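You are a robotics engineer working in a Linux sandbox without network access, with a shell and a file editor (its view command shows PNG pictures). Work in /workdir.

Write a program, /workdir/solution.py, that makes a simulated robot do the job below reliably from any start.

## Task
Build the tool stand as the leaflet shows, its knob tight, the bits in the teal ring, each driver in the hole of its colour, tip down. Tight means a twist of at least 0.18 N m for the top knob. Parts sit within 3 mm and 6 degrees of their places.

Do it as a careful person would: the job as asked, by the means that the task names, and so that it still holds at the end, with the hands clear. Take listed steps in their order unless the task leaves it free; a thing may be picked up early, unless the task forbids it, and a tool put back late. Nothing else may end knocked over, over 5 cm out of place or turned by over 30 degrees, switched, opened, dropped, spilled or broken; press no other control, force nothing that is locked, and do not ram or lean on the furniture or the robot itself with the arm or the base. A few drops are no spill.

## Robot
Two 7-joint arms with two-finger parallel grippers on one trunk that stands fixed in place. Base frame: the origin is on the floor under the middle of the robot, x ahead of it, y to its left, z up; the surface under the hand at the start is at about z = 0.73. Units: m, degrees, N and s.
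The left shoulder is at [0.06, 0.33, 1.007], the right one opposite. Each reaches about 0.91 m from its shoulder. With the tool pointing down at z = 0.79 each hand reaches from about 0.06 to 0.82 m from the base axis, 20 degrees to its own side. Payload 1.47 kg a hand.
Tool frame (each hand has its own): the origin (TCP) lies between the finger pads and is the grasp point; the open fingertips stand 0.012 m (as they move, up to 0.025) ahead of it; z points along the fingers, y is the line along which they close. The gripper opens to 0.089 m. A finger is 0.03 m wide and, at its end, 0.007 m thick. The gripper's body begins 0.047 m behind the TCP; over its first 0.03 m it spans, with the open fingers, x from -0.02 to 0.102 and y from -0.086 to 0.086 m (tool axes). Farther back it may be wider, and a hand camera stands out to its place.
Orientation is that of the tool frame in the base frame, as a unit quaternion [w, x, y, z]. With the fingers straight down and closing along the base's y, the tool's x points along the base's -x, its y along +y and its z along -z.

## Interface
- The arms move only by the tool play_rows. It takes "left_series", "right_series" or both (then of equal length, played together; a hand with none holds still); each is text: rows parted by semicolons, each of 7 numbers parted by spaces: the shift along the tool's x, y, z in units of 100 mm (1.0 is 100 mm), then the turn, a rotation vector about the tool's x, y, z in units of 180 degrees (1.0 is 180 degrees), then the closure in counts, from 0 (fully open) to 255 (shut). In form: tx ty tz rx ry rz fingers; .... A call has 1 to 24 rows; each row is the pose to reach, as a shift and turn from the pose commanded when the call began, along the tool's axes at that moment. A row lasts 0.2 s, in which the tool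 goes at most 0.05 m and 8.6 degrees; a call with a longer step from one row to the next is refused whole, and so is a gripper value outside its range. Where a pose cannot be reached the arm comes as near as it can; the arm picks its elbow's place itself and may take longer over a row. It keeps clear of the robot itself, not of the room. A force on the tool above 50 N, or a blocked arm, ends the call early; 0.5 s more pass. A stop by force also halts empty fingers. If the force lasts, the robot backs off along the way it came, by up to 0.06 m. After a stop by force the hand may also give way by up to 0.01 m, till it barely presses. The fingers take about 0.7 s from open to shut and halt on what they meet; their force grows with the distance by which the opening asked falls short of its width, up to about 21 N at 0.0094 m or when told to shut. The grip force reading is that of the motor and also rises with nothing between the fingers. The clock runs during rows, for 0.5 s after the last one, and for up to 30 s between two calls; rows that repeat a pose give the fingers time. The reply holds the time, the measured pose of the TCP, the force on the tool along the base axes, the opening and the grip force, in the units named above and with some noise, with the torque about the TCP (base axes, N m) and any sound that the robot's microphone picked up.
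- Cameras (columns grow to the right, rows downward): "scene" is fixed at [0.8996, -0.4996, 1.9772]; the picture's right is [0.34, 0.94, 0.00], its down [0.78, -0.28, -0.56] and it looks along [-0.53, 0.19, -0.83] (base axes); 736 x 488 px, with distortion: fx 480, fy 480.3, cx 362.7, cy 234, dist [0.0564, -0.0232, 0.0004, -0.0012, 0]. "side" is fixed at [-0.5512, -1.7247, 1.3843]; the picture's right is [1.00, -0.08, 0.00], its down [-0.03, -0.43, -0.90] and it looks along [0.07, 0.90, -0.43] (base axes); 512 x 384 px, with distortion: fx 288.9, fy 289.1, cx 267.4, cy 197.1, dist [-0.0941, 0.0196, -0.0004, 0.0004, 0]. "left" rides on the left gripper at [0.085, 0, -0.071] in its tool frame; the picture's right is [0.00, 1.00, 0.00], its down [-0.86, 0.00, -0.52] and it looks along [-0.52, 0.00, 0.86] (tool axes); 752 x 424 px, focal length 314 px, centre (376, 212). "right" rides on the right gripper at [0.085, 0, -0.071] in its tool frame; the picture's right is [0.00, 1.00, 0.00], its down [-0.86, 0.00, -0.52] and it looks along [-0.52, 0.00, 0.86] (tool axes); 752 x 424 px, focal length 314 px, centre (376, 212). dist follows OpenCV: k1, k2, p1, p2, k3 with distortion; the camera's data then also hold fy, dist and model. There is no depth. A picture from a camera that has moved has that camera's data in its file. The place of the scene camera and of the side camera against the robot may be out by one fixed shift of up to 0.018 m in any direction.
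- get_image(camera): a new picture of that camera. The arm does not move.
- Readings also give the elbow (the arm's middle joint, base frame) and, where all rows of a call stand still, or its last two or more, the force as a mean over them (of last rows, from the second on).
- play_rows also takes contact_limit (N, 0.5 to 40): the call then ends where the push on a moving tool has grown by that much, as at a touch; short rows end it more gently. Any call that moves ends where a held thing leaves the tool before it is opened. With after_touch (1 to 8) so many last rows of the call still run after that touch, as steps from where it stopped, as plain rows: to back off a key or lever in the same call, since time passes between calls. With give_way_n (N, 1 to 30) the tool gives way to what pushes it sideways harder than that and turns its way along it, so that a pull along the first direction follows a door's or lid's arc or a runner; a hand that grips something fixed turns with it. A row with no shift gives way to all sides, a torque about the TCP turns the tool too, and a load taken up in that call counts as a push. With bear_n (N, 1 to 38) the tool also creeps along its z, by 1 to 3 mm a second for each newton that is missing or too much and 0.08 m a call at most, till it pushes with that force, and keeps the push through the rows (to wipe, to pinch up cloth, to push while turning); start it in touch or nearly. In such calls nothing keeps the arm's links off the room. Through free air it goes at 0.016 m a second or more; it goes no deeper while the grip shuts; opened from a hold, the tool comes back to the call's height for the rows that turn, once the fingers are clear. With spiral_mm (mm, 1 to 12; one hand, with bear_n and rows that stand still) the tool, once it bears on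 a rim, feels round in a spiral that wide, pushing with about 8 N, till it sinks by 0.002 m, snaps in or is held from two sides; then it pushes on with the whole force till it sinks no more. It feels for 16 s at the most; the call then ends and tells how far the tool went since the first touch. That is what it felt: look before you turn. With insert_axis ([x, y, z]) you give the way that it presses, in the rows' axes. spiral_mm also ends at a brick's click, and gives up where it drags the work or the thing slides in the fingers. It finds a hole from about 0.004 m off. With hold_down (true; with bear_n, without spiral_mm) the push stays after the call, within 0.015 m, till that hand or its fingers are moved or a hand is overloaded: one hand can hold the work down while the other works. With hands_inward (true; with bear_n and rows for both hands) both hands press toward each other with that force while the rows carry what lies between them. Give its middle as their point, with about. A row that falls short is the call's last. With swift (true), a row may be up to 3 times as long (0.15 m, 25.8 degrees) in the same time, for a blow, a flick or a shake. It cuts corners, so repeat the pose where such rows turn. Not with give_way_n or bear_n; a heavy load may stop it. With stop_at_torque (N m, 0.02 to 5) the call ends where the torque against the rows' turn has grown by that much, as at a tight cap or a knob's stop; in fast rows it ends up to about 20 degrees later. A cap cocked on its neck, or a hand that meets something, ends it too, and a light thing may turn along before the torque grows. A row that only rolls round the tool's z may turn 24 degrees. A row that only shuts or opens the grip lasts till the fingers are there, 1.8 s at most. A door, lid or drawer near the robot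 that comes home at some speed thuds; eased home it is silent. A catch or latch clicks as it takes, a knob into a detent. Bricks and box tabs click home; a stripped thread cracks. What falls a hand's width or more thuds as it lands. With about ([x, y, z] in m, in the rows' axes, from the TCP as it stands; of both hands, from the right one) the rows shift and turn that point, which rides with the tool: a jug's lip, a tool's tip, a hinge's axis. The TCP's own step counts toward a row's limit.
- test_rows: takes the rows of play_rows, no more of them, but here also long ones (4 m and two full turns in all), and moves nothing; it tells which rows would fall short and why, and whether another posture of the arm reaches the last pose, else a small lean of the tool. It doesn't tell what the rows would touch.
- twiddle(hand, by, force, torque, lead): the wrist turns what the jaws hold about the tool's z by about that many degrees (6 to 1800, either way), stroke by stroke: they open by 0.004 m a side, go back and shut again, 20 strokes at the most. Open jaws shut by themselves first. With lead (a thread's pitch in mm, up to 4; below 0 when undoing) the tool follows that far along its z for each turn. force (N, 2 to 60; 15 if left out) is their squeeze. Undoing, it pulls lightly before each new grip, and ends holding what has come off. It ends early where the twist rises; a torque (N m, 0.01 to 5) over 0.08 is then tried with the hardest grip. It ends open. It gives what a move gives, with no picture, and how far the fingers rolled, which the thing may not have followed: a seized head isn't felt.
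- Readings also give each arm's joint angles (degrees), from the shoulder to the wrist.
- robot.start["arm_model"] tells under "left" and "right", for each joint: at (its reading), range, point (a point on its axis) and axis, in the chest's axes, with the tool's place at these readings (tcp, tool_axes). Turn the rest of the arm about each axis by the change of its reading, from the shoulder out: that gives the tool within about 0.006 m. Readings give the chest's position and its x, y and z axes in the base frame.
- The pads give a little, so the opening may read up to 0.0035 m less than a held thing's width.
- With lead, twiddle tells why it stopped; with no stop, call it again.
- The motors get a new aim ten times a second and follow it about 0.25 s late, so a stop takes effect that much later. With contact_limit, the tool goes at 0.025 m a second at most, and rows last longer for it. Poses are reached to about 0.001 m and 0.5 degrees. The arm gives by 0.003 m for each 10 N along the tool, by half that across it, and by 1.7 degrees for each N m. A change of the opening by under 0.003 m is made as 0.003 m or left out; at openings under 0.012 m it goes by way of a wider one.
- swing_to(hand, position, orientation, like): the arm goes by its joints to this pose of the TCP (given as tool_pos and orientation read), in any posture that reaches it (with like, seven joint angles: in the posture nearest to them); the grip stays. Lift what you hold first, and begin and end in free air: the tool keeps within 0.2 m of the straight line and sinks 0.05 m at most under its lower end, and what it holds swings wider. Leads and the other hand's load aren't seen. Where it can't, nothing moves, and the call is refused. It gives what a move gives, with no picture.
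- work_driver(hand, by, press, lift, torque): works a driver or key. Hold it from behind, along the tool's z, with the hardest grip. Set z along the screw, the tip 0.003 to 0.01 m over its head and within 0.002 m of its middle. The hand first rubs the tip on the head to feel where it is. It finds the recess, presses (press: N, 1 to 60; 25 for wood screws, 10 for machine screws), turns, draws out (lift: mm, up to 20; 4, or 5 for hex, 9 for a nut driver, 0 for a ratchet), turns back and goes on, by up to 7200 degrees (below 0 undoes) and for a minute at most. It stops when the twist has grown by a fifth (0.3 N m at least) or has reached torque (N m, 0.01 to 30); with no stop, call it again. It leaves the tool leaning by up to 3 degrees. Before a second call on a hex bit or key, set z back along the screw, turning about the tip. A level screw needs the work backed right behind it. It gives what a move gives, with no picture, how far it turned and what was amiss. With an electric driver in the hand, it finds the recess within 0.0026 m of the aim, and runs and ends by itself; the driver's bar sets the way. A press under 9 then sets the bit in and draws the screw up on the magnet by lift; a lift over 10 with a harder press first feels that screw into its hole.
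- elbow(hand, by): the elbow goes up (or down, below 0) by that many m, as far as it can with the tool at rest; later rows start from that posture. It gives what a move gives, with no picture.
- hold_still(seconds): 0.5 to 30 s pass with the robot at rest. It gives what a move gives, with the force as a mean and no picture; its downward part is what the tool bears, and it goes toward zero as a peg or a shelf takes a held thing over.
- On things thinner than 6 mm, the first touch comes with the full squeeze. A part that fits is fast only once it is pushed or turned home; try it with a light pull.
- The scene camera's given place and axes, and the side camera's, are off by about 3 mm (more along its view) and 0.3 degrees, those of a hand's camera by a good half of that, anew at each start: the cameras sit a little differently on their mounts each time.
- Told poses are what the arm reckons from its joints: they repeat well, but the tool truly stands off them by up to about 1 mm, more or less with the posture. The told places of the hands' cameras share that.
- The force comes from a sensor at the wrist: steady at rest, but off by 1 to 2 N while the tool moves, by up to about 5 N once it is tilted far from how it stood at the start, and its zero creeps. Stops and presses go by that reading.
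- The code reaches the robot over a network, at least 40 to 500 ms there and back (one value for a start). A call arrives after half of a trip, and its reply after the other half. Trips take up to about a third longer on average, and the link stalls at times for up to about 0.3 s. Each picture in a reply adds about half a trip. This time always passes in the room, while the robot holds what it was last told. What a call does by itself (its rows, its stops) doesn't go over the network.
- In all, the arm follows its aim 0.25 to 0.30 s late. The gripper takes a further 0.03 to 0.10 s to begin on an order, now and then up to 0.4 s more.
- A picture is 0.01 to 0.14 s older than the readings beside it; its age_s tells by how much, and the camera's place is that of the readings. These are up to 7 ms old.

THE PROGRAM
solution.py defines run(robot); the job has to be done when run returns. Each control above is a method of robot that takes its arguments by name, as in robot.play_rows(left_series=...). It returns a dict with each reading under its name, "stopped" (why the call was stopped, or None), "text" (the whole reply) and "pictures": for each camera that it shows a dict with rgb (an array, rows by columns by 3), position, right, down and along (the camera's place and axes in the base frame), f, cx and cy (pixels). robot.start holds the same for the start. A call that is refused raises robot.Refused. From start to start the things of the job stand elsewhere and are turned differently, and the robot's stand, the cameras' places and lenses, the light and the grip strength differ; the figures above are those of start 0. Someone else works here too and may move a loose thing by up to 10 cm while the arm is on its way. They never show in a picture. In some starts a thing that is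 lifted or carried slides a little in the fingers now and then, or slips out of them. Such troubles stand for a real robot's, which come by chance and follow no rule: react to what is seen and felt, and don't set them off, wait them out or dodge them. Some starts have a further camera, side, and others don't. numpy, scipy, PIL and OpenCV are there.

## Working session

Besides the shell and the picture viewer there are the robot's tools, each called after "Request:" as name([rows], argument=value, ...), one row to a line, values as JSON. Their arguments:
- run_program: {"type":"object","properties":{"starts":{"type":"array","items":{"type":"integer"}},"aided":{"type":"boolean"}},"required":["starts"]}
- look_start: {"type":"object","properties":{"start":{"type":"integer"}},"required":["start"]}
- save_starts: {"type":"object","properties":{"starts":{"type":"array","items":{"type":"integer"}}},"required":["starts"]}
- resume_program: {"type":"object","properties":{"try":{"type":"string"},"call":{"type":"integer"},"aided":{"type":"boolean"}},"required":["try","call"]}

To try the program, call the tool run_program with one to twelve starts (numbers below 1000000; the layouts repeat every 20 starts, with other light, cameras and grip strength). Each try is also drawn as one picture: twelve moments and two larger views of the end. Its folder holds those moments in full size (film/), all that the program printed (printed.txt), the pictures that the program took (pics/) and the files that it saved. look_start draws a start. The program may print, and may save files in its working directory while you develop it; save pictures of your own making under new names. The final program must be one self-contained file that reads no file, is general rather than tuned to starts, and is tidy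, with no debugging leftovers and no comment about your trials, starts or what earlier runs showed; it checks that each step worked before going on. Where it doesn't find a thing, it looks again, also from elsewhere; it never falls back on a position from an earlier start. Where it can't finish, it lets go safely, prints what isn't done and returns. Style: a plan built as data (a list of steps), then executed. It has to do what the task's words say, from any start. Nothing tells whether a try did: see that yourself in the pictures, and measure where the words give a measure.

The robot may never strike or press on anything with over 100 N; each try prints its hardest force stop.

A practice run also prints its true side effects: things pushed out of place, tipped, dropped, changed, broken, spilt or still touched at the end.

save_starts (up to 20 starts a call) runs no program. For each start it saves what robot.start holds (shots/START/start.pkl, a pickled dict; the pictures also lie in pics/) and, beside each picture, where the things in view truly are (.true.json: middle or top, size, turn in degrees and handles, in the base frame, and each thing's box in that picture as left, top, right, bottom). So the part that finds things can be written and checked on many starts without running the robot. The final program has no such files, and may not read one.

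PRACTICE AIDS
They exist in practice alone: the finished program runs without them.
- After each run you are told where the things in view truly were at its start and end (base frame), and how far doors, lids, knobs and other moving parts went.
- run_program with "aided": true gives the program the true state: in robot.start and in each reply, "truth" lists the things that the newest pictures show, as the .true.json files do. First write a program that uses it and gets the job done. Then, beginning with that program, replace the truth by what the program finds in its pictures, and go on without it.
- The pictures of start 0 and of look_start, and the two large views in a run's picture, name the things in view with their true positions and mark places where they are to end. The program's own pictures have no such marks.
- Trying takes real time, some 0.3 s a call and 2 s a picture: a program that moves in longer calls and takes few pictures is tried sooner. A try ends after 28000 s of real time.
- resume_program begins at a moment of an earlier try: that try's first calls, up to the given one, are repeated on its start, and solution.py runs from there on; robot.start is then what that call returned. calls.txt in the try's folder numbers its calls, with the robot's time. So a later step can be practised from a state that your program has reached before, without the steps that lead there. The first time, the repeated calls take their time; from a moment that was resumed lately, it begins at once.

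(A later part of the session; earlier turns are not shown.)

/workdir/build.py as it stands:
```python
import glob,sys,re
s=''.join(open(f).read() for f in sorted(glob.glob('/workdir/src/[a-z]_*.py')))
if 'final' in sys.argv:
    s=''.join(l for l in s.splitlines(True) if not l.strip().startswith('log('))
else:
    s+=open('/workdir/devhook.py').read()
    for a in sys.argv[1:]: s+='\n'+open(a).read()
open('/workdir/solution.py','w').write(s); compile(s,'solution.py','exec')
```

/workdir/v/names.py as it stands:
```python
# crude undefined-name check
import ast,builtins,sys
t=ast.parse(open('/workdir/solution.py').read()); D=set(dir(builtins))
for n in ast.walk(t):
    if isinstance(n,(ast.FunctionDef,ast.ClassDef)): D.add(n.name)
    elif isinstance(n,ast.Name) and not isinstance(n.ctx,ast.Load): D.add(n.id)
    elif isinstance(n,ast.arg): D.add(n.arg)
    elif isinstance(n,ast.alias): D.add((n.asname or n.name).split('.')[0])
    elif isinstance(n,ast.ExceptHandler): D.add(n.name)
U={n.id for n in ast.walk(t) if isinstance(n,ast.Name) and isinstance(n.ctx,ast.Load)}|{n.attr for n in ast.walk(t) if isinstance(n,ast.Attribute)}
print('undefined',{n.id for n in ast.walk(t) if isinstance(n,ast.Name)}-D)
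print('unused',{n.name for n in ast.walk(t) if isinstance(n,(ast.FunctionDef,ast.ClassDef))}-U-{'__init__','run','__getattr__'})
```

View /workdir/runs/037_start95/film.png

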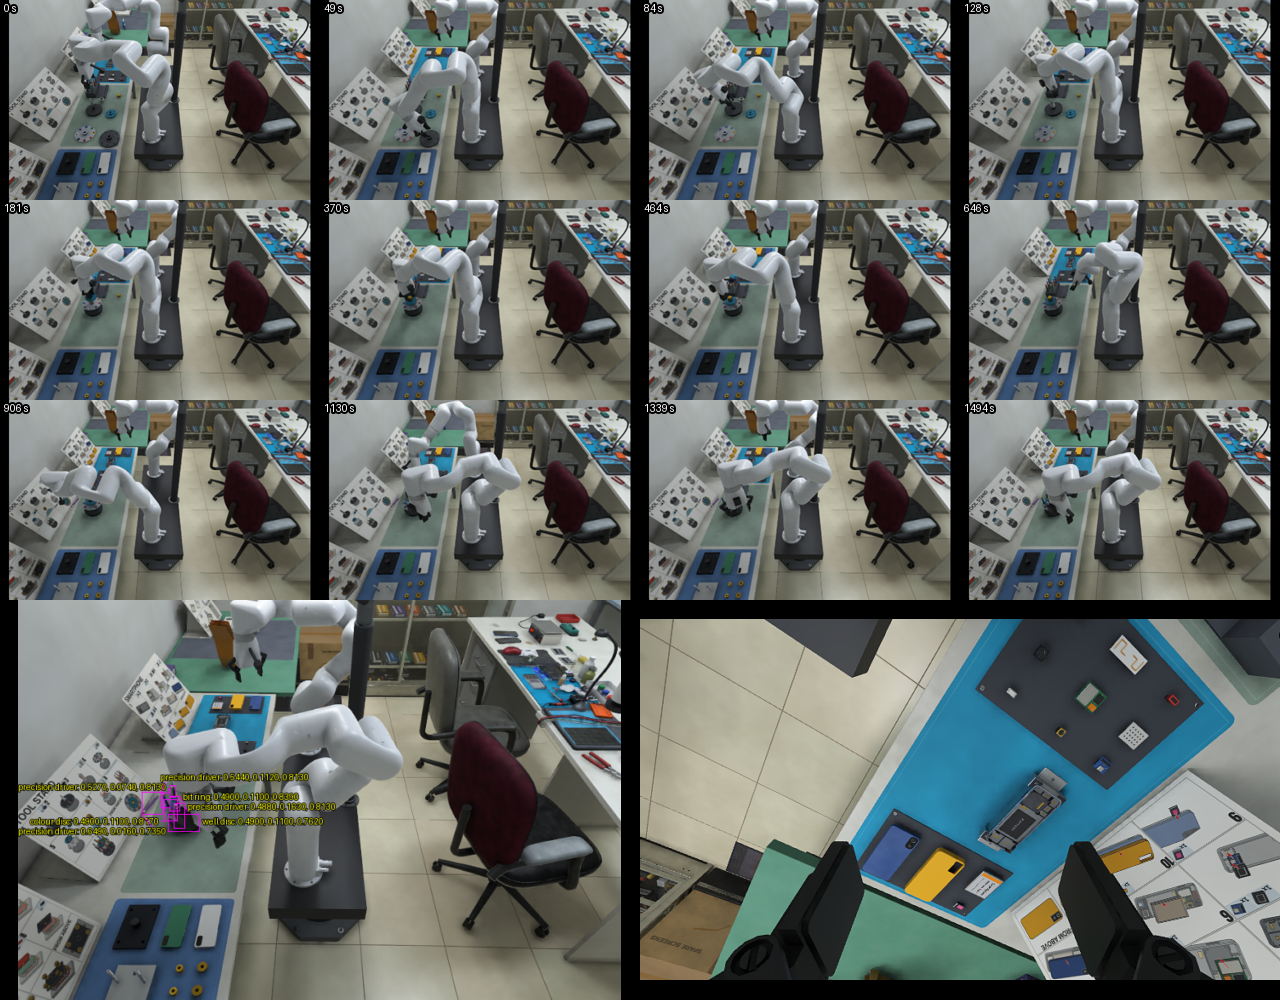

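```bash
cd /workdir && python3 build.py final && python3 v/names.py && cp solution.py v/final_b.py && grep -n "log(\|pickle\|open(" solution.py
```

```text
undefined set()
unused set()
585:        self.white = np.log(np.median(self.rgb, (0, 1)) + 4)
592:            self.white = np.median(np.log(self.sample(self.rgb, self.project(spots)) + 4), 0)
597:        red, green, blue = np.moveaxis(np.log(rgb + 4) - self.white, -1, 0)
827:            now, before = np.log(picture.rgb + 20), np.log(picture.sample(earlier.rgb, places + slip) + 20)
929:        self.layers = np.dstack([np.log(picture.rgb + 20), np.float32(depth * (cv2.dilate(known, np.ones((3, 3))) == 0))])
```

Request:
run_program(starts=[112,113,114,115,116,117,118,119,120,121,122,123])

```text
start 112: the program ran to its end; ended at 913 s after 413 calls; force stops 0; side effects: none; picture: runs/038_start112/film.png
truly, at the start (base frame, m): well disc middle [0.404, 0.235, 0.744], turned -85.0 degrees; spacer tube middle [0.385, 0.005, 0.745], turned 177.0 degrees; colour disc middle [0.648, 0.295, 0.741], turned 74.0 degrees; bit ring middle [0.353, -0.171, 0.741], turned -129.0 degrees; precision driver middle [0.614, -0.127, 0.795], turned -90.0 degrees; precision driver middle [0.576, -0.163, 0.795], turned -90.0 degrees; precision driver middle [0.614, -0.199, 0.795], turned -90.0 degrees; precision driver middle [0.576, -0.091, 0.795], turned -90.0 degrees; precision driver middle [0.576, -0.199, 0.795], turned -90.0 degrees; precision driver middle [0.614, -0.163, 0.795], turned -90.0 degrees; precision driver middle [0.576, -0.127, 0.795], turned -90.0 degrees; precision driver middle [0.614, -0.091, 0.795], turned -90.0 degrees; spare bit middle [0.498, -0.082, 0.748], turned -90.0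 degrees; spare bit middle [0.498, -0.107, 0.748], turned -90.0 degrees; spare bit middle [0.498, -0.132, 0.748], turned -90.0 degrees; spare bit middle [0.498, -0.157, 0.748], turned -90.0 degrees
truly, at the end (base frame, m): well disc middle [0.54, 0.06, 0.762], turned -89.0 degrees; colour disc middle [0.54, 0.06, 0.817], turned -89.0 degrees; bit ring middle [0.54, 0.06, 0.839], turned -90.0 degrees; precision driver middle [0.488, 0.06, 0.813], turned -79.0 degrees; precision driver middle [0.502, 0.022, 0.813], turned -59.0 degrees; precision driver middle [0.541, 0.006, 0.813], turned -100.0 degrees; precision driver middle [0.577, 0.024, 0.813], turned -90.0 degrees; precision driver middle [0.592, 0.06, 0.813], turned -49.0 degrees; precision driver middle [0.576, 0.098, 0.813], turned -29.0 degrees; precision driver middle [0.539, 0.114, 0.813], turned -89.0 degrees; precision driver middle [0.503, 0.097, 0.813], turned -69.0 degrees; spare bit middle [0.556, 0.088, 0.846], turned -140.0 degrees; spare bit middle [0.572, 0.06, 0.846], turned 169.0 degrees; spare bit middle [0.525, 0.088, 0.846], turned -80.0 degrees; spare bit middle [0.556, 0.034, 0.846], turned 100.0 degrees; spare bit middle [0.525, 0.034, 0.846], turned 168.0 degrees

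start 113: the program ran to its end; ended at 1622 s after 755 calls; force stops 0; side effects: none; picture: runs/038_start113/film.png
truly, at the start (base frame, m): well disc middle [0.381, 0.133, 0.744], turned 69.0 degrees; spacer tube middle [0.349, -0.131, 0.745], turned -38.0 degrees; colour disc middle [0.577, 0.203, 0.741], turned -22.0 degrees; bit ring middle [0.392, -0.243, 0.741], turned -167.0 degrees; precision driver middle [0.614, -0.177, 0.795], turned -90.0 degrees; precision driver middle [0.576, -0.213, 0.795], turned -90.0 degrees; precision driver middle [0.614, -0.249, 0.795], turned -90.0 degrees; precision driver middle [0.576, -0.141, 0.795], turned -90.0 degrees; precision driver middle [0.576, -0.249, 0.795], turned -90.0 degrees; precision driver middle [0.614, -0.213, 0.795], turned -90.0 degrees; precision driver middle [0.576, -0.177, 0.795], turned -90.0 degrees; precision driver middle [0.614, -0.141, 0.795], turned -90.0 degrees; spare bit middle [0.498, -0.132, 0.748], turned -90.0 degrees; spare bit middle [0.498, -0.157, 0.748], turned -90.0 degrees; spare bit middle [0.498, -0.182, 0.748], turned -90.0 degrees; spare bit middle [0.498, -0.207, 0.748], turned -90.0 degrees
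truly, at the end (base frame, m): well disc middle [0.54, 0.01, 0.762], turned -89.0 degrees; spacer tube middle [0.54, 0.011, 0.791], turned -127.0 degrees; colour disc middle [0.54, 0.01, 0.817], turned -89.0 degrees; bit ring middle [0.54, 0.01, 0.839], turned -89.0 degrees; precision driver middle [0.488, 0.01, 0.813], turned -79.0 degrees; precision driver middle [0.502, -0.028, 0.813], turned -59.0 degrees; precision driver middle [0.541, -0.043, 0.813], turned -100.0 degrees; precision driver middle [0.577, -0.027, 0.813], turned -90.0 degrees; precision driver middle [0.594, 0.012, 0.813], turned -49.0 degrees; precision driver middle [0.576, 0.048, 0.813], turned 161.0 degrees; precision driver middle [0.539, 0.064, 0.813], turned -88.0 degrees; precision driver middle [0.503, 0.047, 0.813], turned -79.0 degrees; spare bit middle [0.555, 0.037, 0.846], turned -139.0 degrees; spare bit middle [0.571, 0.01, 0.846], turned 78.0 degrees; spare bit middle [0.525, 0.037, 0.846], turned 89.0 degrees; spare bit middle [0.51, 0.01, 0.846], turned -10.0 degrees
put the colour disc on the post: the colour disc is not where it was
screw the knob tight: the knob is not where it was
put bit 5 in the teal ring: the right arm stopped on its way: stopped in row 10 (right hand): the held thing left the tool; the commanded pose is now the measured one
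put bit 5 in the teal ring: there is no room to put the bit 5 down
put bit 5 in the teal ring: there is no room to put the bit 5 down
put bit 5 in the teal ring: there is no room to put the bit 5 down
put bit 5 in the teal ring: there is no room to put the bit 5 down
put bit 5 in the teal ring: there is no room to put the bit 5 down
put bit 1 in the teal ring: the bit 1 slipped out of the fingers
put bit 5 in the teal ring: the right arm stopped on its way: stopped in row 7 (right hand): the held thing left the tool; the commanded pose is now the measured one

start 114: the program ran to its end; ended at 1061 s after 430 calls; force stops 0; side effects: none; picture: runs/038_start114/film.png
truly, at the start (base frame, m): well disc middle [0.284, 0.221, 0.744], turned -95.0 degrees; spacer tube middle [0.327, -0.264, 0.745], turned 160.0 degrees; colour disc middle [0.481, 0.262, 0.741], turned -83.0 degrees; bit ring middle [0.303, -0.085, 0.741], turned 113.0 degrees; precision driver middle [0.514, -0.177, 0.795], turned -90.0 degrees; precision driver middle [0.476, -0.213, 0.795], turned -90.0 degrees; precision driver middle [0.514, -0.249, 0.795], turned -90.0 degrees; precision driver middle [0.476, -0.141, 0.795], turned -90.0 degrees; precision driver middle [0.476, -0.249, 0.795], turned -90.0 degrees; precision driver middle [0.514, -0.213, 0.795], turned -90.0 degrees; precision driver middle [0.476, -0.177, 0.795], turned -90.0 degrees; precision driver middle [0.514, -0.141, 0.795], turned -90.0 degrees; spare bit middle [0.398, -0.132, 0.748], turned -90.0 degrees; spare bit middle [0.398, -0.157, 0.748], turned -90.0 degrees; spare bit middle [0.398, -0.182, 0.748], turned -90.0 degrees; spare bit middle [0.398, -0.207, 0.748], turned -90.0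 degrees
truly, at the end (base frame, m): well disc middle [0.44, 0.009, 0.762], turned -90.0 degrees; spacer tube middle [0.439, 0.01, 0.791], turned 100.0 degrees; colour disc middle [0.44, 0.01, 0.817], turned -91.0 degrees; bit ring middle [0.44, 0.009, 0.839], turned -91.0 degrees; precision driver middle [0.388, 0.011, 0.813], turned -78.0 degrees; precision driver middle [0.401, -0.027, 0.813], turned -60.0 degrees; precision driver middle [0.44, -0.044, 0.813], turned -104.0 degrees; precision driver middle [0.477, -0.028, 0.813], turned -91.0 degrees; precision driver middle [0.493, 0.01, 0.813], turned -50.0 degrees; precision driver middle [0.479, 0.047, 0.813], turned -30.0 degrees; precision driver middle [0.44, 0.063, 0.813], turned -90.0 degrees; precision driver middle [0.404, 0.047, 0.813], turned -80.0 degrees; spare bit middle [0.456, 0.036, 0.846], turned -141.0 degrees; spare bit middle [0.47, 0.009, 0.846], turned 159.0 degrees; spare bit middle [0.425, 0.037, 0.846], turned -81.0 degrees; spare bit middle [0.456, -0.017, 0.846], turned 99.0 degrees

start 115: the program ran to its end; ended at 974 s after 417 calls; force stops 0; side effects: none; picture: runs/038_start115/film.png
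truly, at the start (base frame, m): well disc middle [0.331, 0.351, 0.744], turned -94.0 degrees; spacer tube middle [0.454, 0.013, 0.745], turned 161.0 degrees; colour disc middle [0.497, 0.315, 0.741], turned -171.0 degrees; bit ring middle [0.362, 0.144, 0.741], turned 76.0 degrees; precision driver middle [0.564, -0.077, 0.795], turned -90.0 degrees; precision driver middle [0.526, -0.113, 0.795], turned -90.0 degrees; precision driver middle [0.564, -0.149, 0.795], turned -90.0 degrees; precision driver middle [0.526, -0.041, 0.795], turned -90.0 degrees; precision driver middle [0.526, -0.149, 0.795], turned -90.0 degrees; precision driver middle [0.564, -0.113, 0.795], turned -90.0 degrees; precision driver middle [0.526, -0.077, 0.795], turned -90.0 degrees; precision driver middle [0.564, -0.041, 0.795], turned -90.0 degrees; spare bit middle [0.448, -0.032, 0.748], turned -90.0 degrees; spare bit middle [0.448, -0.057, 0.748], turned -90.0 degrees; spare bit middle [0.448, -0.082, 0.748], turned -90.0 degrees; spare bit middle [0.448, -0.107, 0.748], turned -90.0 degrees
truly, at the end (base frame, m): well disc middle [0.49, 0.11, 0.762], turned -89.0 degrees; spacer tube middle [0.49, 0.11, 0.791], turned 171.0 degrees; colour disc middle [0.49, 0.11, 0.817], turned -89.0 degrees; bit ring middle [0.49, 0.11, 0.839], turned -89.0 degrees; precision driver middle [0.438, 0.11, 0.813], turned -109.0 degrees; precision driver middle [0.452, 0.072, 0.813], turned -39.0 degrees; precision driver middle [0.491, 0.057, 0.813], turned -89.0 degrees; precision driver middle [0.527, 0.073, 0.813], turned -89.0 degrees; precision driver middle [0.542, 0.112, 0.813], turned -49.0 degrees; precision driver middle [0.528, 0.148, 0.813], turned -100.0 degrees; precision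 driver middle [0.489, 0.163, 0.813], turned -90.0 degrees; precision driver middle [0.453, 0.147, 0.813], turned 20.0 degrees; spare bit middle [0.506, 0.138, 0.846], turned -140.0 degrees; spare bit middle [0.522, 0.111, 0.846], turned 170.0 degrees; spare bit middle [0.475, 0.137, 0.846], turned -59.0 degrees; spare bit middle [0.507, 0.084, 0.846], turned 51.0 degrees

start 116: the program ran to its end; ended at 1059 s after 426 calls; force stops 0; side effects: none; picture: runs/038_start116/film.png
truly, at the start (base frame, m): well disc middle [0.448, 0.07, 0.744], turned 25.0 degrees; spacer tube middle [0.485, -0.253, 0.745], turned -19.0 degrees; colour disc middle [0.631, 0.116, 0.741], turned -94.0 degrees; bit ring middle [0.466, -0.092, 0.741], turned 86.0 degrees; precision driver middle [0.664, -0.277, 0.795], turned -90.0 degrees; precision driver middle [0.626, -0.313, 0.795], turned -90.0 degrees; precision driver middle [0.664, -0.349, 0.795], turned -90.0 degrees; precision driver middle [0.626, -0.241, 0.795], turned -90.0 degrees; precision driver middle [0.626, -0.349, 0.795], turned -90.0 degrees; precision driver middle [0.664, -0.313, 0.795], turned -90.0 degrees; precision driver middle [0.626, -0.277, 0.795], turned -90.0 degrees; precision driver middle [0.664, -0.241, 0.795], turned -90.0 degrees; spare bit middle [0.548, -0.232, 0.748], turned -90.0 degrees; spare bit middle [0.548, -0.257, 0.748], turned -90.0 degrees; spare bit middle [0.548, -0.282, 0.748], turned -90.0 degrees; spare bit middle [0.548, -0.307, 0.748], turned -90.0 degrees
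truly, at the end (base frame, m): well disc middle [0.587, -0.094, 0.762], turned -90.0 degrees; spacer tube middle [0.587, -0.094, 0.791], turned -88.0 degrees; colour disc middle [0.587, -0.094, 0.817], turned -90.0 degrees; bit ring middle [0.587, -0.094, 0.839], turned -90.0 degrees; precision driver middle [0.534, -0.094, 0.813], turned -49.0 degrees; precision driver middle [0.548, -0.131, 0.813], turned -121.0 degrees; precision driver middle [0.587, -0.147, 0.813], turned -100.0 degrees; precision driver middle [0.623, -0.131, 0.813], turned -100.0 degrees; precision driver middle [0.639, -0.095, 0.813], turned -49.0 degrees; precision driver middle [0.625, -0.056, 0.813], turned 160.0 degrees; precision driver middle [0.587, -0.041, 0.813], turned -90.0 degrees; precision driver middle [0.55, -0.056, 0.813], turned -80.0 degrees; spare bit middle [0.603, -0.067, 0.846], turned -140.0 degrees; spare bit middle [0.572, -0.067, 0.846], turned -80.0 degrees; spare bit middle [0.602, -0.12, 0.846], turned 100.0 degrees; spare bit middle [0.557, -0.094, 0.846], turned -11.0 degrees

start 117: the program ran to its end; ended at 1009 s after 432 calls; force stops 0; side effects: none; picture: runs/038_start117/film.png
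truly, at the start (base frame, m): well disc middle [0.409, 0.145, 0.744], turned -45.0 degrees; spacer tube middle [0.377, -0.299, 0.745], turned 133.0 degrees; colour disc middle [0.592, 0.144, 0.741], turned -13.0 degrees; bit ring middle [0.389, -0.166, 0.741], turned 115.0 degrees; precision driver middle [0.614, -0.227, 0.795], turned -90.0 degrees; precision driver middle [0.576, -0.263, 0.795], turned -90.0 degrees; precision driver middle [0.614, -0.299, 0.795], turned -90.0 degrees; precision driver middle [0.576, -0.191, 0.795], turned -90.0 degrees; precision driver middle [0.576, -0.299, 0.795], turned -90.0 degrees; precision driver middle [0.614, -0.263, 0.795], turned -90.0 degrees; precision driver middle [0.576, -0.227, 0.795], turned -90.0 degrees; precision driver middle [0.614, -0.191, 0.795], turned -90.0 degrees; spare bit middle [0.498, -0.183, 0.748], turned -90.0 degrees; spare bit middle [0.498, -0.208, 0.748], turned -90.0 degrees; spare bit middle [0.498, -0.233, 0.748], turned -90.0 degrees; spare bit middle [0.498, -0.258, 0.748], turned -90.0 degrees
truly, at the end (base frame, m): well disc middle [0.54, -0.04, 0.762], turned -91.0 degrees; spacer tube middle [0.54, -0.038, 0.791], turned 64.0 degrees; colour disc middle [0.54, -0.04, 0.817], turned -90.0 degrees; bit ring middle [0.54, -0.04, 0.839], turned -90.0 degrees; precision driver middle [0.486, -0.041, 0.813], turned -50.0 degrees; precision driver middle [0.501, -0.077, 0.813], turned -31.0 degrees; precision driver middle [0.541, -0.094, 0.813], turned -80.0 degrees; precision driver middle [0.577, -0.078, 0.813], turned -80.0 degrees; precision driver middle [0.592, -0.039, 0.813], turned -41.0 degrees; precision driver middle [0.579, -0.003, 0.813], turned -30.0 degrees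; precision driver middle [0.539, 0.014, 0.813], turned -90.0 degrees; precision driver middle [0.502, -0.002, 0.813], turned -80.0 degrees; spare bit middle [0.555, -0.013, 0.846], turned -150.0 degrees; spare bit middle [0.571, -0.04, 0.846], turned 160.0 degrees; spare bit middle [0.525, -0.013, 0.846], turned -80.0 degrees; spare bit middle [0.556, -0.067, 0.846], turned 99.0 degrees

start 118: the program ran to its end; ended at 984 s after 453 calls; force stops 0; side effects: none; picture: runs/038_start118/film.png
truly, at the start (base frame, m): well disc middle [0.313, 0.204, 0.744], turned -25.0 degrees; spacer tube middle [0.341, -0.004, 0.745], turned 6.0 degrees; colour disc middle [0.49, 0.199, 0.741], turned 9.0 degrees; bit ring middle [0.249, -0.246, 0.741], turned -169.0 degrees; precision driver middle [0.514, -0.177, 0.795], turned -90.0 degrees; precision driver middle [0.476, -0.213, 0.795], turned -90.0 degrees; precision driver middle [0.514, -0.249, 0.795], turned -90.0 degrees; precision driver middle [0.476, -0.141, 0.795], turned -90.0 degrees; precision driver middle [0.476, -0.249, 0.795], turned -90.0 degrees; precision driver middle [0.514, -0.213, 0.795], turned -90.0 degrees; precision driver middle [0.476, -0.177, 0.795], turned -90.0 degrees; precision driver middle [0.514, -0.141, 0.795], turned -90.0 degrees; spare bit middle [0.398, -0.133, 0.748], turned -90.0 degrees; spare bit middle [0.398, -0.158, 0.748], turned -90.0 degrees; spare bit middle [0.398, -0.183, 0.748], turned -90.0 degrees; spare bit middle [0.398, -0.208, 0.748], turned -90.0 degrees
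truly, at the end (base frame, m): well disc middle [0.44, 0.01, 0.762], turned -89.0 degrees; spacer tube middle [0.44, 0.011, 0.791], turned 85.0 degrees; colour disc middle [0.44, 0.01, 0.817], turned -90.0 degrees; bit ring middle [0.44, 0.01, 0.839], turned -90.0 degrees; precision driver middle [0.388, 0.01, 0.813], turned -80.0 degrees; precision driver middle [0.402, -0.028, 0.813], turned -59.0 degrees; precision driver middle [0.441, -0.044, 0.813], turned -111.0 degrees; precision driver middle [0.477, -0.027, 0.813], turned -100.0 degrees; precision driver middle [0.492, 0.011, 0.813], turned -49.0 degrees; precision driver middle [0.478, 0.048, 0.813], turned -29.0 degrees; precision driver middle [0.439, 0.064, 0.813], turned -90.0 degrees; precision driver middle [0.403, 0.048, 0.813], turned -79.0 degrees; spare bit middle [0.455, 0.037, 0.846], turned -139.0 degrees; spare bit middle [0.47, 0.01, 0.846], turned 159.0 degrees; spare bit middle [0.424, 0.037, 0.846], turned -70.0 degrees; spare bit middle [0.409, 0.01, 0.846], turned -10.0 degrees
put the teal ring on the post: the teal ring is turned another way than it seemed

start 119: the program ran to its end; ended at 1092 s after 402 calls; force stops 0; side effects: none; picture: runs/038_start119/film.png
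truly, at the start (base frame, m): well disc middle [0.336, 0.137, 0.744], turned -25.0 degrees; spacer tube middle [0.365, -0.285, 0.745], turned -83.0 degrees; colour disc middle [0.514, 0.134, 0.741], turned -83.0 degrees; bit ring middle [0.339, -0.104, 0.741], turned -121.0 degrees; precision driver middle [0.564, -0.277, 0.795], turned -90.0 degrees; precision driver middle [0.526, -0.313, 0.795], turned -90.0 degrees; precision driver middle [0.564, -0.349, 0.795], turned -90.0 degrees; precision driver middle [0.526, -0.241, 0.795], turned -90.0 degrees; precision driver middle [0.526, -0.349, 0.795], turned -90.0 degrees; precision driver middle [0.564, -0.313, 0.795], turned -90.0 degrees; precision driver middle [0.526, -0.277, 0.795], turned -90.0 degrees; precision driver middle [0.564, -0.241, 0.795], turned -90.0 degrees; spare bit middle [0.448, -0.232, 0.748], turned -90.0 degrees; spare bit middle [0.448, -0.257, 0.748], turned -90.0 degrees; spare bit middle [0.448, -0.282, 0.748], turned -90.0 degrees; spare bit middle [0.448, -0.307, 0.748], turned -90.0 degrees
truly, at the end (base frame, m): well disc middle [0.49, -0.09, 0.762], turned -90.0 degrees; spacer tube middle [0.489, -0.089, 0.791], turned -157.0 degrees; colour disc middle [0.49, -0.09, 0.817], turned -90.0 degrees; bit ring middle [0.49, -0.09, 0.839], turned -90.0 degrees; precision driver middle [0.438, -0.089, 0.813], turned -49.0 degrees; precision driver middle [0.452, -0.127, 0.813], turned -50.0 degrees; precision driver middle [0.491, -0.143, 0.813], turned -99.0 degrees; precision driver middle [0.527, -0.126, 0.813], turned -90.0 degrees; precision driver middle [0.542, -0.09, 0.813], turned -49.0 degrees; precision driver middle [0.528, -0.052, 0.813], turned 164.0 degrees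; precision driver middle [0.489, -0.036, 0.813], turned -89.0 degrees; precision driver middle [0.453, -0.052, 0.813], turned -79.0 degrees; spare bit middle [0.474, -0.062, 0.846], turned -80.0 degrees; spare bit middle [0.505, -0.116, 0.846], turned 99.0 degrees; spare bit middle [0.459, -0.09, 0.846], turned -10.0 degrees; spare bit middle [0.475, -0.116, 0.846], turned -108.0 degrees

start 120: the program ran to its end; ended at 885 s after 425 calls; force stops 0; side effects: none; picture: runs/038_start120/film.png
truly, at the start (base frame, m): well disc middle [0.466, 0.246, 0.744], turned -86.0 degrees; spacer tube middle [0.497, -0.026, 0.745], turned 8.0 degrees; colour disc middle [0.635, 0.202, 0.741], turned -88.0 degrees; bit ring middle [0.423, -0.256, 0.741], turned -2.0 degrees; precision driver middle [0.664, -0.177, 0.795], turned -90.0 degrees; precision driver middle [0.626, -0.213, 0.795], turned -90.0 degrees; precision driver middle [0.664, -0.249, 0.795], turned -90.0 degrees; precision driver middle [0.626, -0.141, 0.795], turned -90.0 degrees; precision driver middle [0.626, -0.249, 0.795], turned -90.0 degrees; precision driver middle [0.664, -0.213, 0.795], turned -90.0 degrees; precision driver middle [0.626, -0.177, 0.795], turned -90.0 degrees; precision driver middle [0.664, -0.141, 0.795], turned -90.0 degrees; spare bit middle [0.548, -0.132, 0.748], turned -90.0 degrees; spare bit middle [0.548, -0.157, 0.748], turned -90.0 degrees; spare bit middle [0.548, -0.182, 0.748], turned -90.0 degrees; spare bit middle [0.548, -0.207, 0.748], turned -90.0 degrees
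truly, at the end (base frame, m): well disc middle [0.59, 0.011, 0.762], turned -90.0 degrees; spacer tube middle [0.59, 0.011, 0.791], turned 77.0 degrees; colour disc middle [0.59, 0.011, 0.817], turned -90.0 degrees; bit ring middle [0.59, 0.01, 0.839], turned -90.0 degrees; precision driver middle [0.537, 0.011, 0.813], turned -80.0 degrees; precision driver middle [0.551, -0.027, 0.813], turned -60.0 degrees; precision driver middle [0.59, -0.043, 0.813], turned -110.0 degrees; precision driver middle [0.627, -0.026, 0.813], turned -100.0 degrees; precision driver middle [0.643, 0.01, 0.813], turned -20.0 degrees; precision driver middle [0.628, 0.048, 0.813], turned -60.0 degrees; precision driver middle [0.589, 0.064, 0.813], turned -89.0 degrees; precision driver middle [0.553, 0.048, 0.813], turned -79.0 degrees; spare bit middle [0.606, 0.037, 0.846], turned -140.0 degrees; spare bit middle [0.62, 0.01, 0.846], turned 160.0 degrees; spare bit middle [0.574, 0.037, 0.846], turned -70.0 degrees; spare bit middle [0.559, 0.011, 0.846], turned -10.0 degrees

start 121: the program ran to its end; ended at 1454 s after 532 calls; force stops 0; side effects: none; picture: runs/038_start121/film.png
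truly, at the start (base frame, m): well disc middle [0.349, 0.34, 0.744], turned -117.0 degrees; spacer tube middle [0.358, 0.012, 0.745], turned 55.0 degrees; colour disc middle [0.536, 0.297, 0.741], turned -100.0 degrees; bit ring middle [0.341, -0.132, 0.741], turned 103.0 degrees; precision driver middle [0.564, -0.077, 0.795], turned -90.0 degrees; precision driver middle [0.526, -0.113, 0.795], turned -90.0 degrees; precision driver middle [0.564, -0.149, 0.795], turned -90.0 degrees; precision driver middle [0.526, -0.041, 0.795], turned -90.0 degrees; precision driver middle [0.526, -0.149, 0.795], turned -90.0 degrees; precision driver middle [0.564, -0.113, 0.795], turned -90.0 degrees; precision driver middle [0.526, -0.077, 0.795], turned -90.0 degrees; precision driver middle [0.564, -0.041, 0.795], turned -90.0 degrees; spare bit middle [0.448, -0.032, 0.748], turned -90.0 degrees; spare bit middle [0.448, -0.057, 0.748], turned -90.0 degrees; spare bit middle [0.448, -0.082, 0.748], turned -90.0 degrees; spare bit middle [0.448, -0.107, 0.748], turned -90.0 degrees
truly, at the end (base frame, m): well disc middle [0.49, 0.111, 0.762], turned -87.0 degrees; spacer tube middle [0.491, 0.111, 0.791], turned 149.0 degrees; colour disc middle [0.49, 0.111, 0.817], turned -87.0 degrees; bit ring middle [0.49, 0.111, 0.839], turned -87.0 degrees; precision driver middle [0.438, 0.109, 0.813], turned -106.0 degrees; precision driver middle [0.454, 0.072, 0.813], turned -68.0 degrees; precision driver middle [0.493, 0.057, 0.813], turned -108.0 degrees; precision driver middle [0.528, 0.075, 0.813], turned -87.0 degrees; precision driver middle [0.542, 0.114, 0.813], turned -47.0 degrees; precision driver middle [0.527, 0.15, 0.813], turned -127.0 degrees; precision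 driver middle [0.487, 0.163, 0.813], turned -88.0 degrees; precision driver middle [0.451, 0.145, 0.813], turned 22.0 degrees; spare bit middle [0.505, 0.139, 0.846], turned -138.0 degrees; spare bit middle [0.521, 0.112, 0.846], turned 172.0 degrees; spare bit middle [0.474, 0.137, 0.846], turned -87.0 degrees; spare bit middle [0.459, 0.109, 0.846], turned -25.0 degrees
put bit 2 in the teal ring: the bit 2 slipped out of the fingers
put bit 1 in the teal ring: the right arm stopped on its way: stopped in row 14 (right hand): the held thing left the tool; the commanded pose is now the measured one

start 122: the program ran to its end; ended at 984 s after 433 calls; force stops 0; side effects: none; picture: runs/038_start122/film.png
truly, at the start (base frame, m): well disc middle [0.384, 0.147, 0.744], turned 127.0 degrees; spacer tube middle [0.444, -0.12, 0.745], turned -10.0 degrees; colour disc middle [0.59, 0.169, 0.741], turned -78.0 degrees; bit ring middle [0.403, -0.257, 0.741], turned -132.0 degrees; precision driver middle [0.614, -0.227, 0.795], turned -90.0 degrees; precision driver middle [0.576, -0.263, 0.795], turned -90.0 degrees; precision driver middle [0.614, -0.299, 0.795], turned -90.0 degrees; precision driver middle [0.576, -0.191, 0.795], turned -90.0 degrees; precision driver middle [0.576, -0.299, 0.795], turned -90.0 degrees; precision driver middle [0.614, -0.263, 0.795], turned -90.0 degrees; precision driver middle [0.576, -0.227, 0.795], turned -90.0 degrees; precision driver middle [0.614, -0.191, 0.795], turned -90.0 degrees; spare bit middle [0.498, -0.182, 0.748], turned -90.0 degrees; spare bit middle [0.498, -0.207, 0.748], turned -90.0 degrees; spare bit middle [0.498, -0.232, 0.748], turned -90.0 degrees; spare bit middle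 [0.498, -0.257, 0.748], turned -90.0 degrees
truly, at the end (base frame, m): well disc middle [0.54, -0.04, 0.762], turned -89.0 degrees; spacer tube middle [0.541, -0.04, 0.791], turned -89.0 degrees; colour disc middle [0.54, -0.039, 0.817], turned -90.0 degrees; bit ring middle [0.54, -0.039, 0.839], turned -90.0 degrees; precision driver middle [0.488, -0.039, 0.813], turned -49.0 degrees; precision driver middle [0.502, -0.077, 0.813], turned -30.0 degrees; precision driver middle [0.541, -0.093, 0.813], turned -80.0 degrees; precision driver middle [0.578, -0.078, 0.813], turned -69.0 degrees; precision driver middle [0.594, -0.04, 0.813], turned -40.0 degrees; precision driver middle [0.576, -0.002, 0.813], turned -30.0 degrees; precision driver middle [0.539, 0.014, 0.813], turned -86.0 degrees; precision driver middle [0.504, -0.002, 0.813], turned -79.0 degrees; spare bit middle [0.556, -0.013, 0.846], turned -150.0 degrees; spare bit middle [0.571, -0.04, 0.846], turned 159.0 degrees; spare bit middle [0.525, -0.013, 0.846], turned -70.0 degrees; spare bit middle [0.556, -0.066, 0.846], turned 100.0 degrees
put the teal ring on the post: the teal ring slipped out of the fingers

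start 123: the program ran to its end; ended at 978 s after 436 calls; force stops 0; side effects: none; picture: runs/038_start123/film.png
truly, at the start (base frame, m): well disc middle [0.39, 0.244, 0.744], turned -102.0 degrees; spacer tube middle [0.451, -0.092, 0.745], turned -169.0 degrees; colour disc middle [0.568, 0.242, 0.741], turned -75.0 degrees; bit ring middle [0.364, -0.117, 0.741], turned 76.0 degrees; precision driver middle [0.614, -0.177, 0.795], turned -90.0 degrees; precision driver middle [0.576, -0.213, 0.795], turned -90.0 degrees; precision driver middle [0.614, -0.249, 0.795], turned -90.0 degrees; precision driver middle [0.576, -0.141, 0.795], turned -90.0 degrees; precision driver middle [0.576, -0.249, 0.795], turned -90.0 degrees; precision driver middle [0.614, -0.213, 0.795], turned -90.0 degrees; precision driver middle [0.576, -0.177, 0.795], turned -90.0 degrees; precision driver middle [0.614, -0.141, 0.795], turned -90.0 degrees; spare bit middle [0.498, -0.132, 0.748], turned -90.0 degrees; spare bit middle [0.498, -0.157, 0.748], turned -90.0 degrees; spare bit middle [0.498, -0.182, 0.748], turned -90.0 degrees; spare bit middle [0.498, -0.207, 0.748], turned -90.0 degrees
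truly, at the end (base frame, m): well disc middle [0.536, 0.011, 0.762], turned -93.0 degrees; spacer tube middle [0.536, 0.011, 0.791], turned 112.0 degrees; colour disc middle [0.536, 0.011, 0.817], turned -92.0 degrees; bit ring middle [0.536, 0.011, 0.839], turned -92.0 degrees; precision driver middle [0.484, 0.014, 0.813], turned -81.0 degrees; precision driver middle [0.496, -0.025, 0.813], turned -52.0 degrees; precision driver middle [0.534, -0.043, 0.813], turned -116.0 degrees; precision driver middle [0.571, -0.028, 0.813], turned -92.0 degrees; precision driver middle [0.59, 0.008, 0.813], turned -43.0 degrees; precision driver middle [0.576, 0.047, 0.813], turned -31.0 degrees; precision driver middle [0.537, 0.065, 0.813], turned -92.0 degrees; precision driver middle [0.5, 0.049, 0.813], turned -82.0 degrees; spare bit middle [0.552, 0.037, 0.846], turned -142.0 degrees; spare bit middle [0.567, 0.01, 0.846], turned 157.0 degrees; spare bit middle [0.521, 0.039, 0.846], turned -82.0 degrees; spare bit middle [0.551, -0.017, 0.846], turned 98.0 degrees
```

```bash
cd /workdir && cat v/endm.py; ls runs/038_start113 | head; cat runs/038_start113/printed.txt; wc -l runs/038_start113/calls.txt; head -3 runs/038_start113/calls.txt | cut -c1-300
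```

```text
# montage of the last close-ups of each try, cropped round the stand
import sys,glob,cv2,json,numpy as np
rows=[]
for d in sorted(glob.glob('/workdir/runs/'+sys.argv[1]+'*')):
    ps=sorted([p for p in glob.glob(d+'/pics/*.png') if 'left' in p or 'right' in p],key=lambda f:int(f.split('/')[-1].split('_')[0]))[-4:]
    tiles=[]
    for p in ps:
        im=cv2.imread(p); t=im[0:330,226:526].copy(); cv2.putText(t,d.split('start')[-1],(3,15),0,0.5,(0,0,255),1); tiles.append(t)
    rows.append(np.hstack(tiles))
n=int(sys.argv[2]) if len(sys.argv)>2 else 0
cv2.imwrite('/workdir/v/end.png',np.vstack(rows[n:n+3]))
calls.txt
film
film.png
pics
printed.txt
solution.py
put the colour disc on the post: the colour disc is not where it was
screw the knob tight: the knob is not where it was
put bit 5 in the teal ring: the right arm stopped on its way: stopped in row 10 (right hand): the held thing left the tool; the commanded pose is now the measured one
put bit 5 in the teal ring: there is no room to put the bit 5 down
put bit 5 in the teal ring: there is no room to put the bit 5 down
put bit 5 in the teal ring: there is no room to put the bit 5 down
put bit 5 in the teal ring: there is no room to put the bit 5 down
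put bit 5 in the teal ring: there is no room to put the bit 5 down
put bit 1 in the teal ring: the bit 1 slipped out of the fingers
put bit 5 in the teal ring: the right arm stopped on its way: stopped in row 7 (right hand): the held thing left the tool; the commanded pose is now the measured one
754 runs/038_start113/calls.txt
1 1.0 s play_rows
2 2.8 s swing_to
3 3.7 s play_rows
```

```bash
cd /workdir && python3 v/endm.py 038 0 && cp v/end.png v/end0.png && python3 v/endm.py 038 3 && cp v/end.png v/end1.png && python3 v/endm.py 038 6 && cp v/end.png v/end2.png && python3 v/endm.py 038 9 && cp v/end.png v/end3.png
```

```text
(no output)
```

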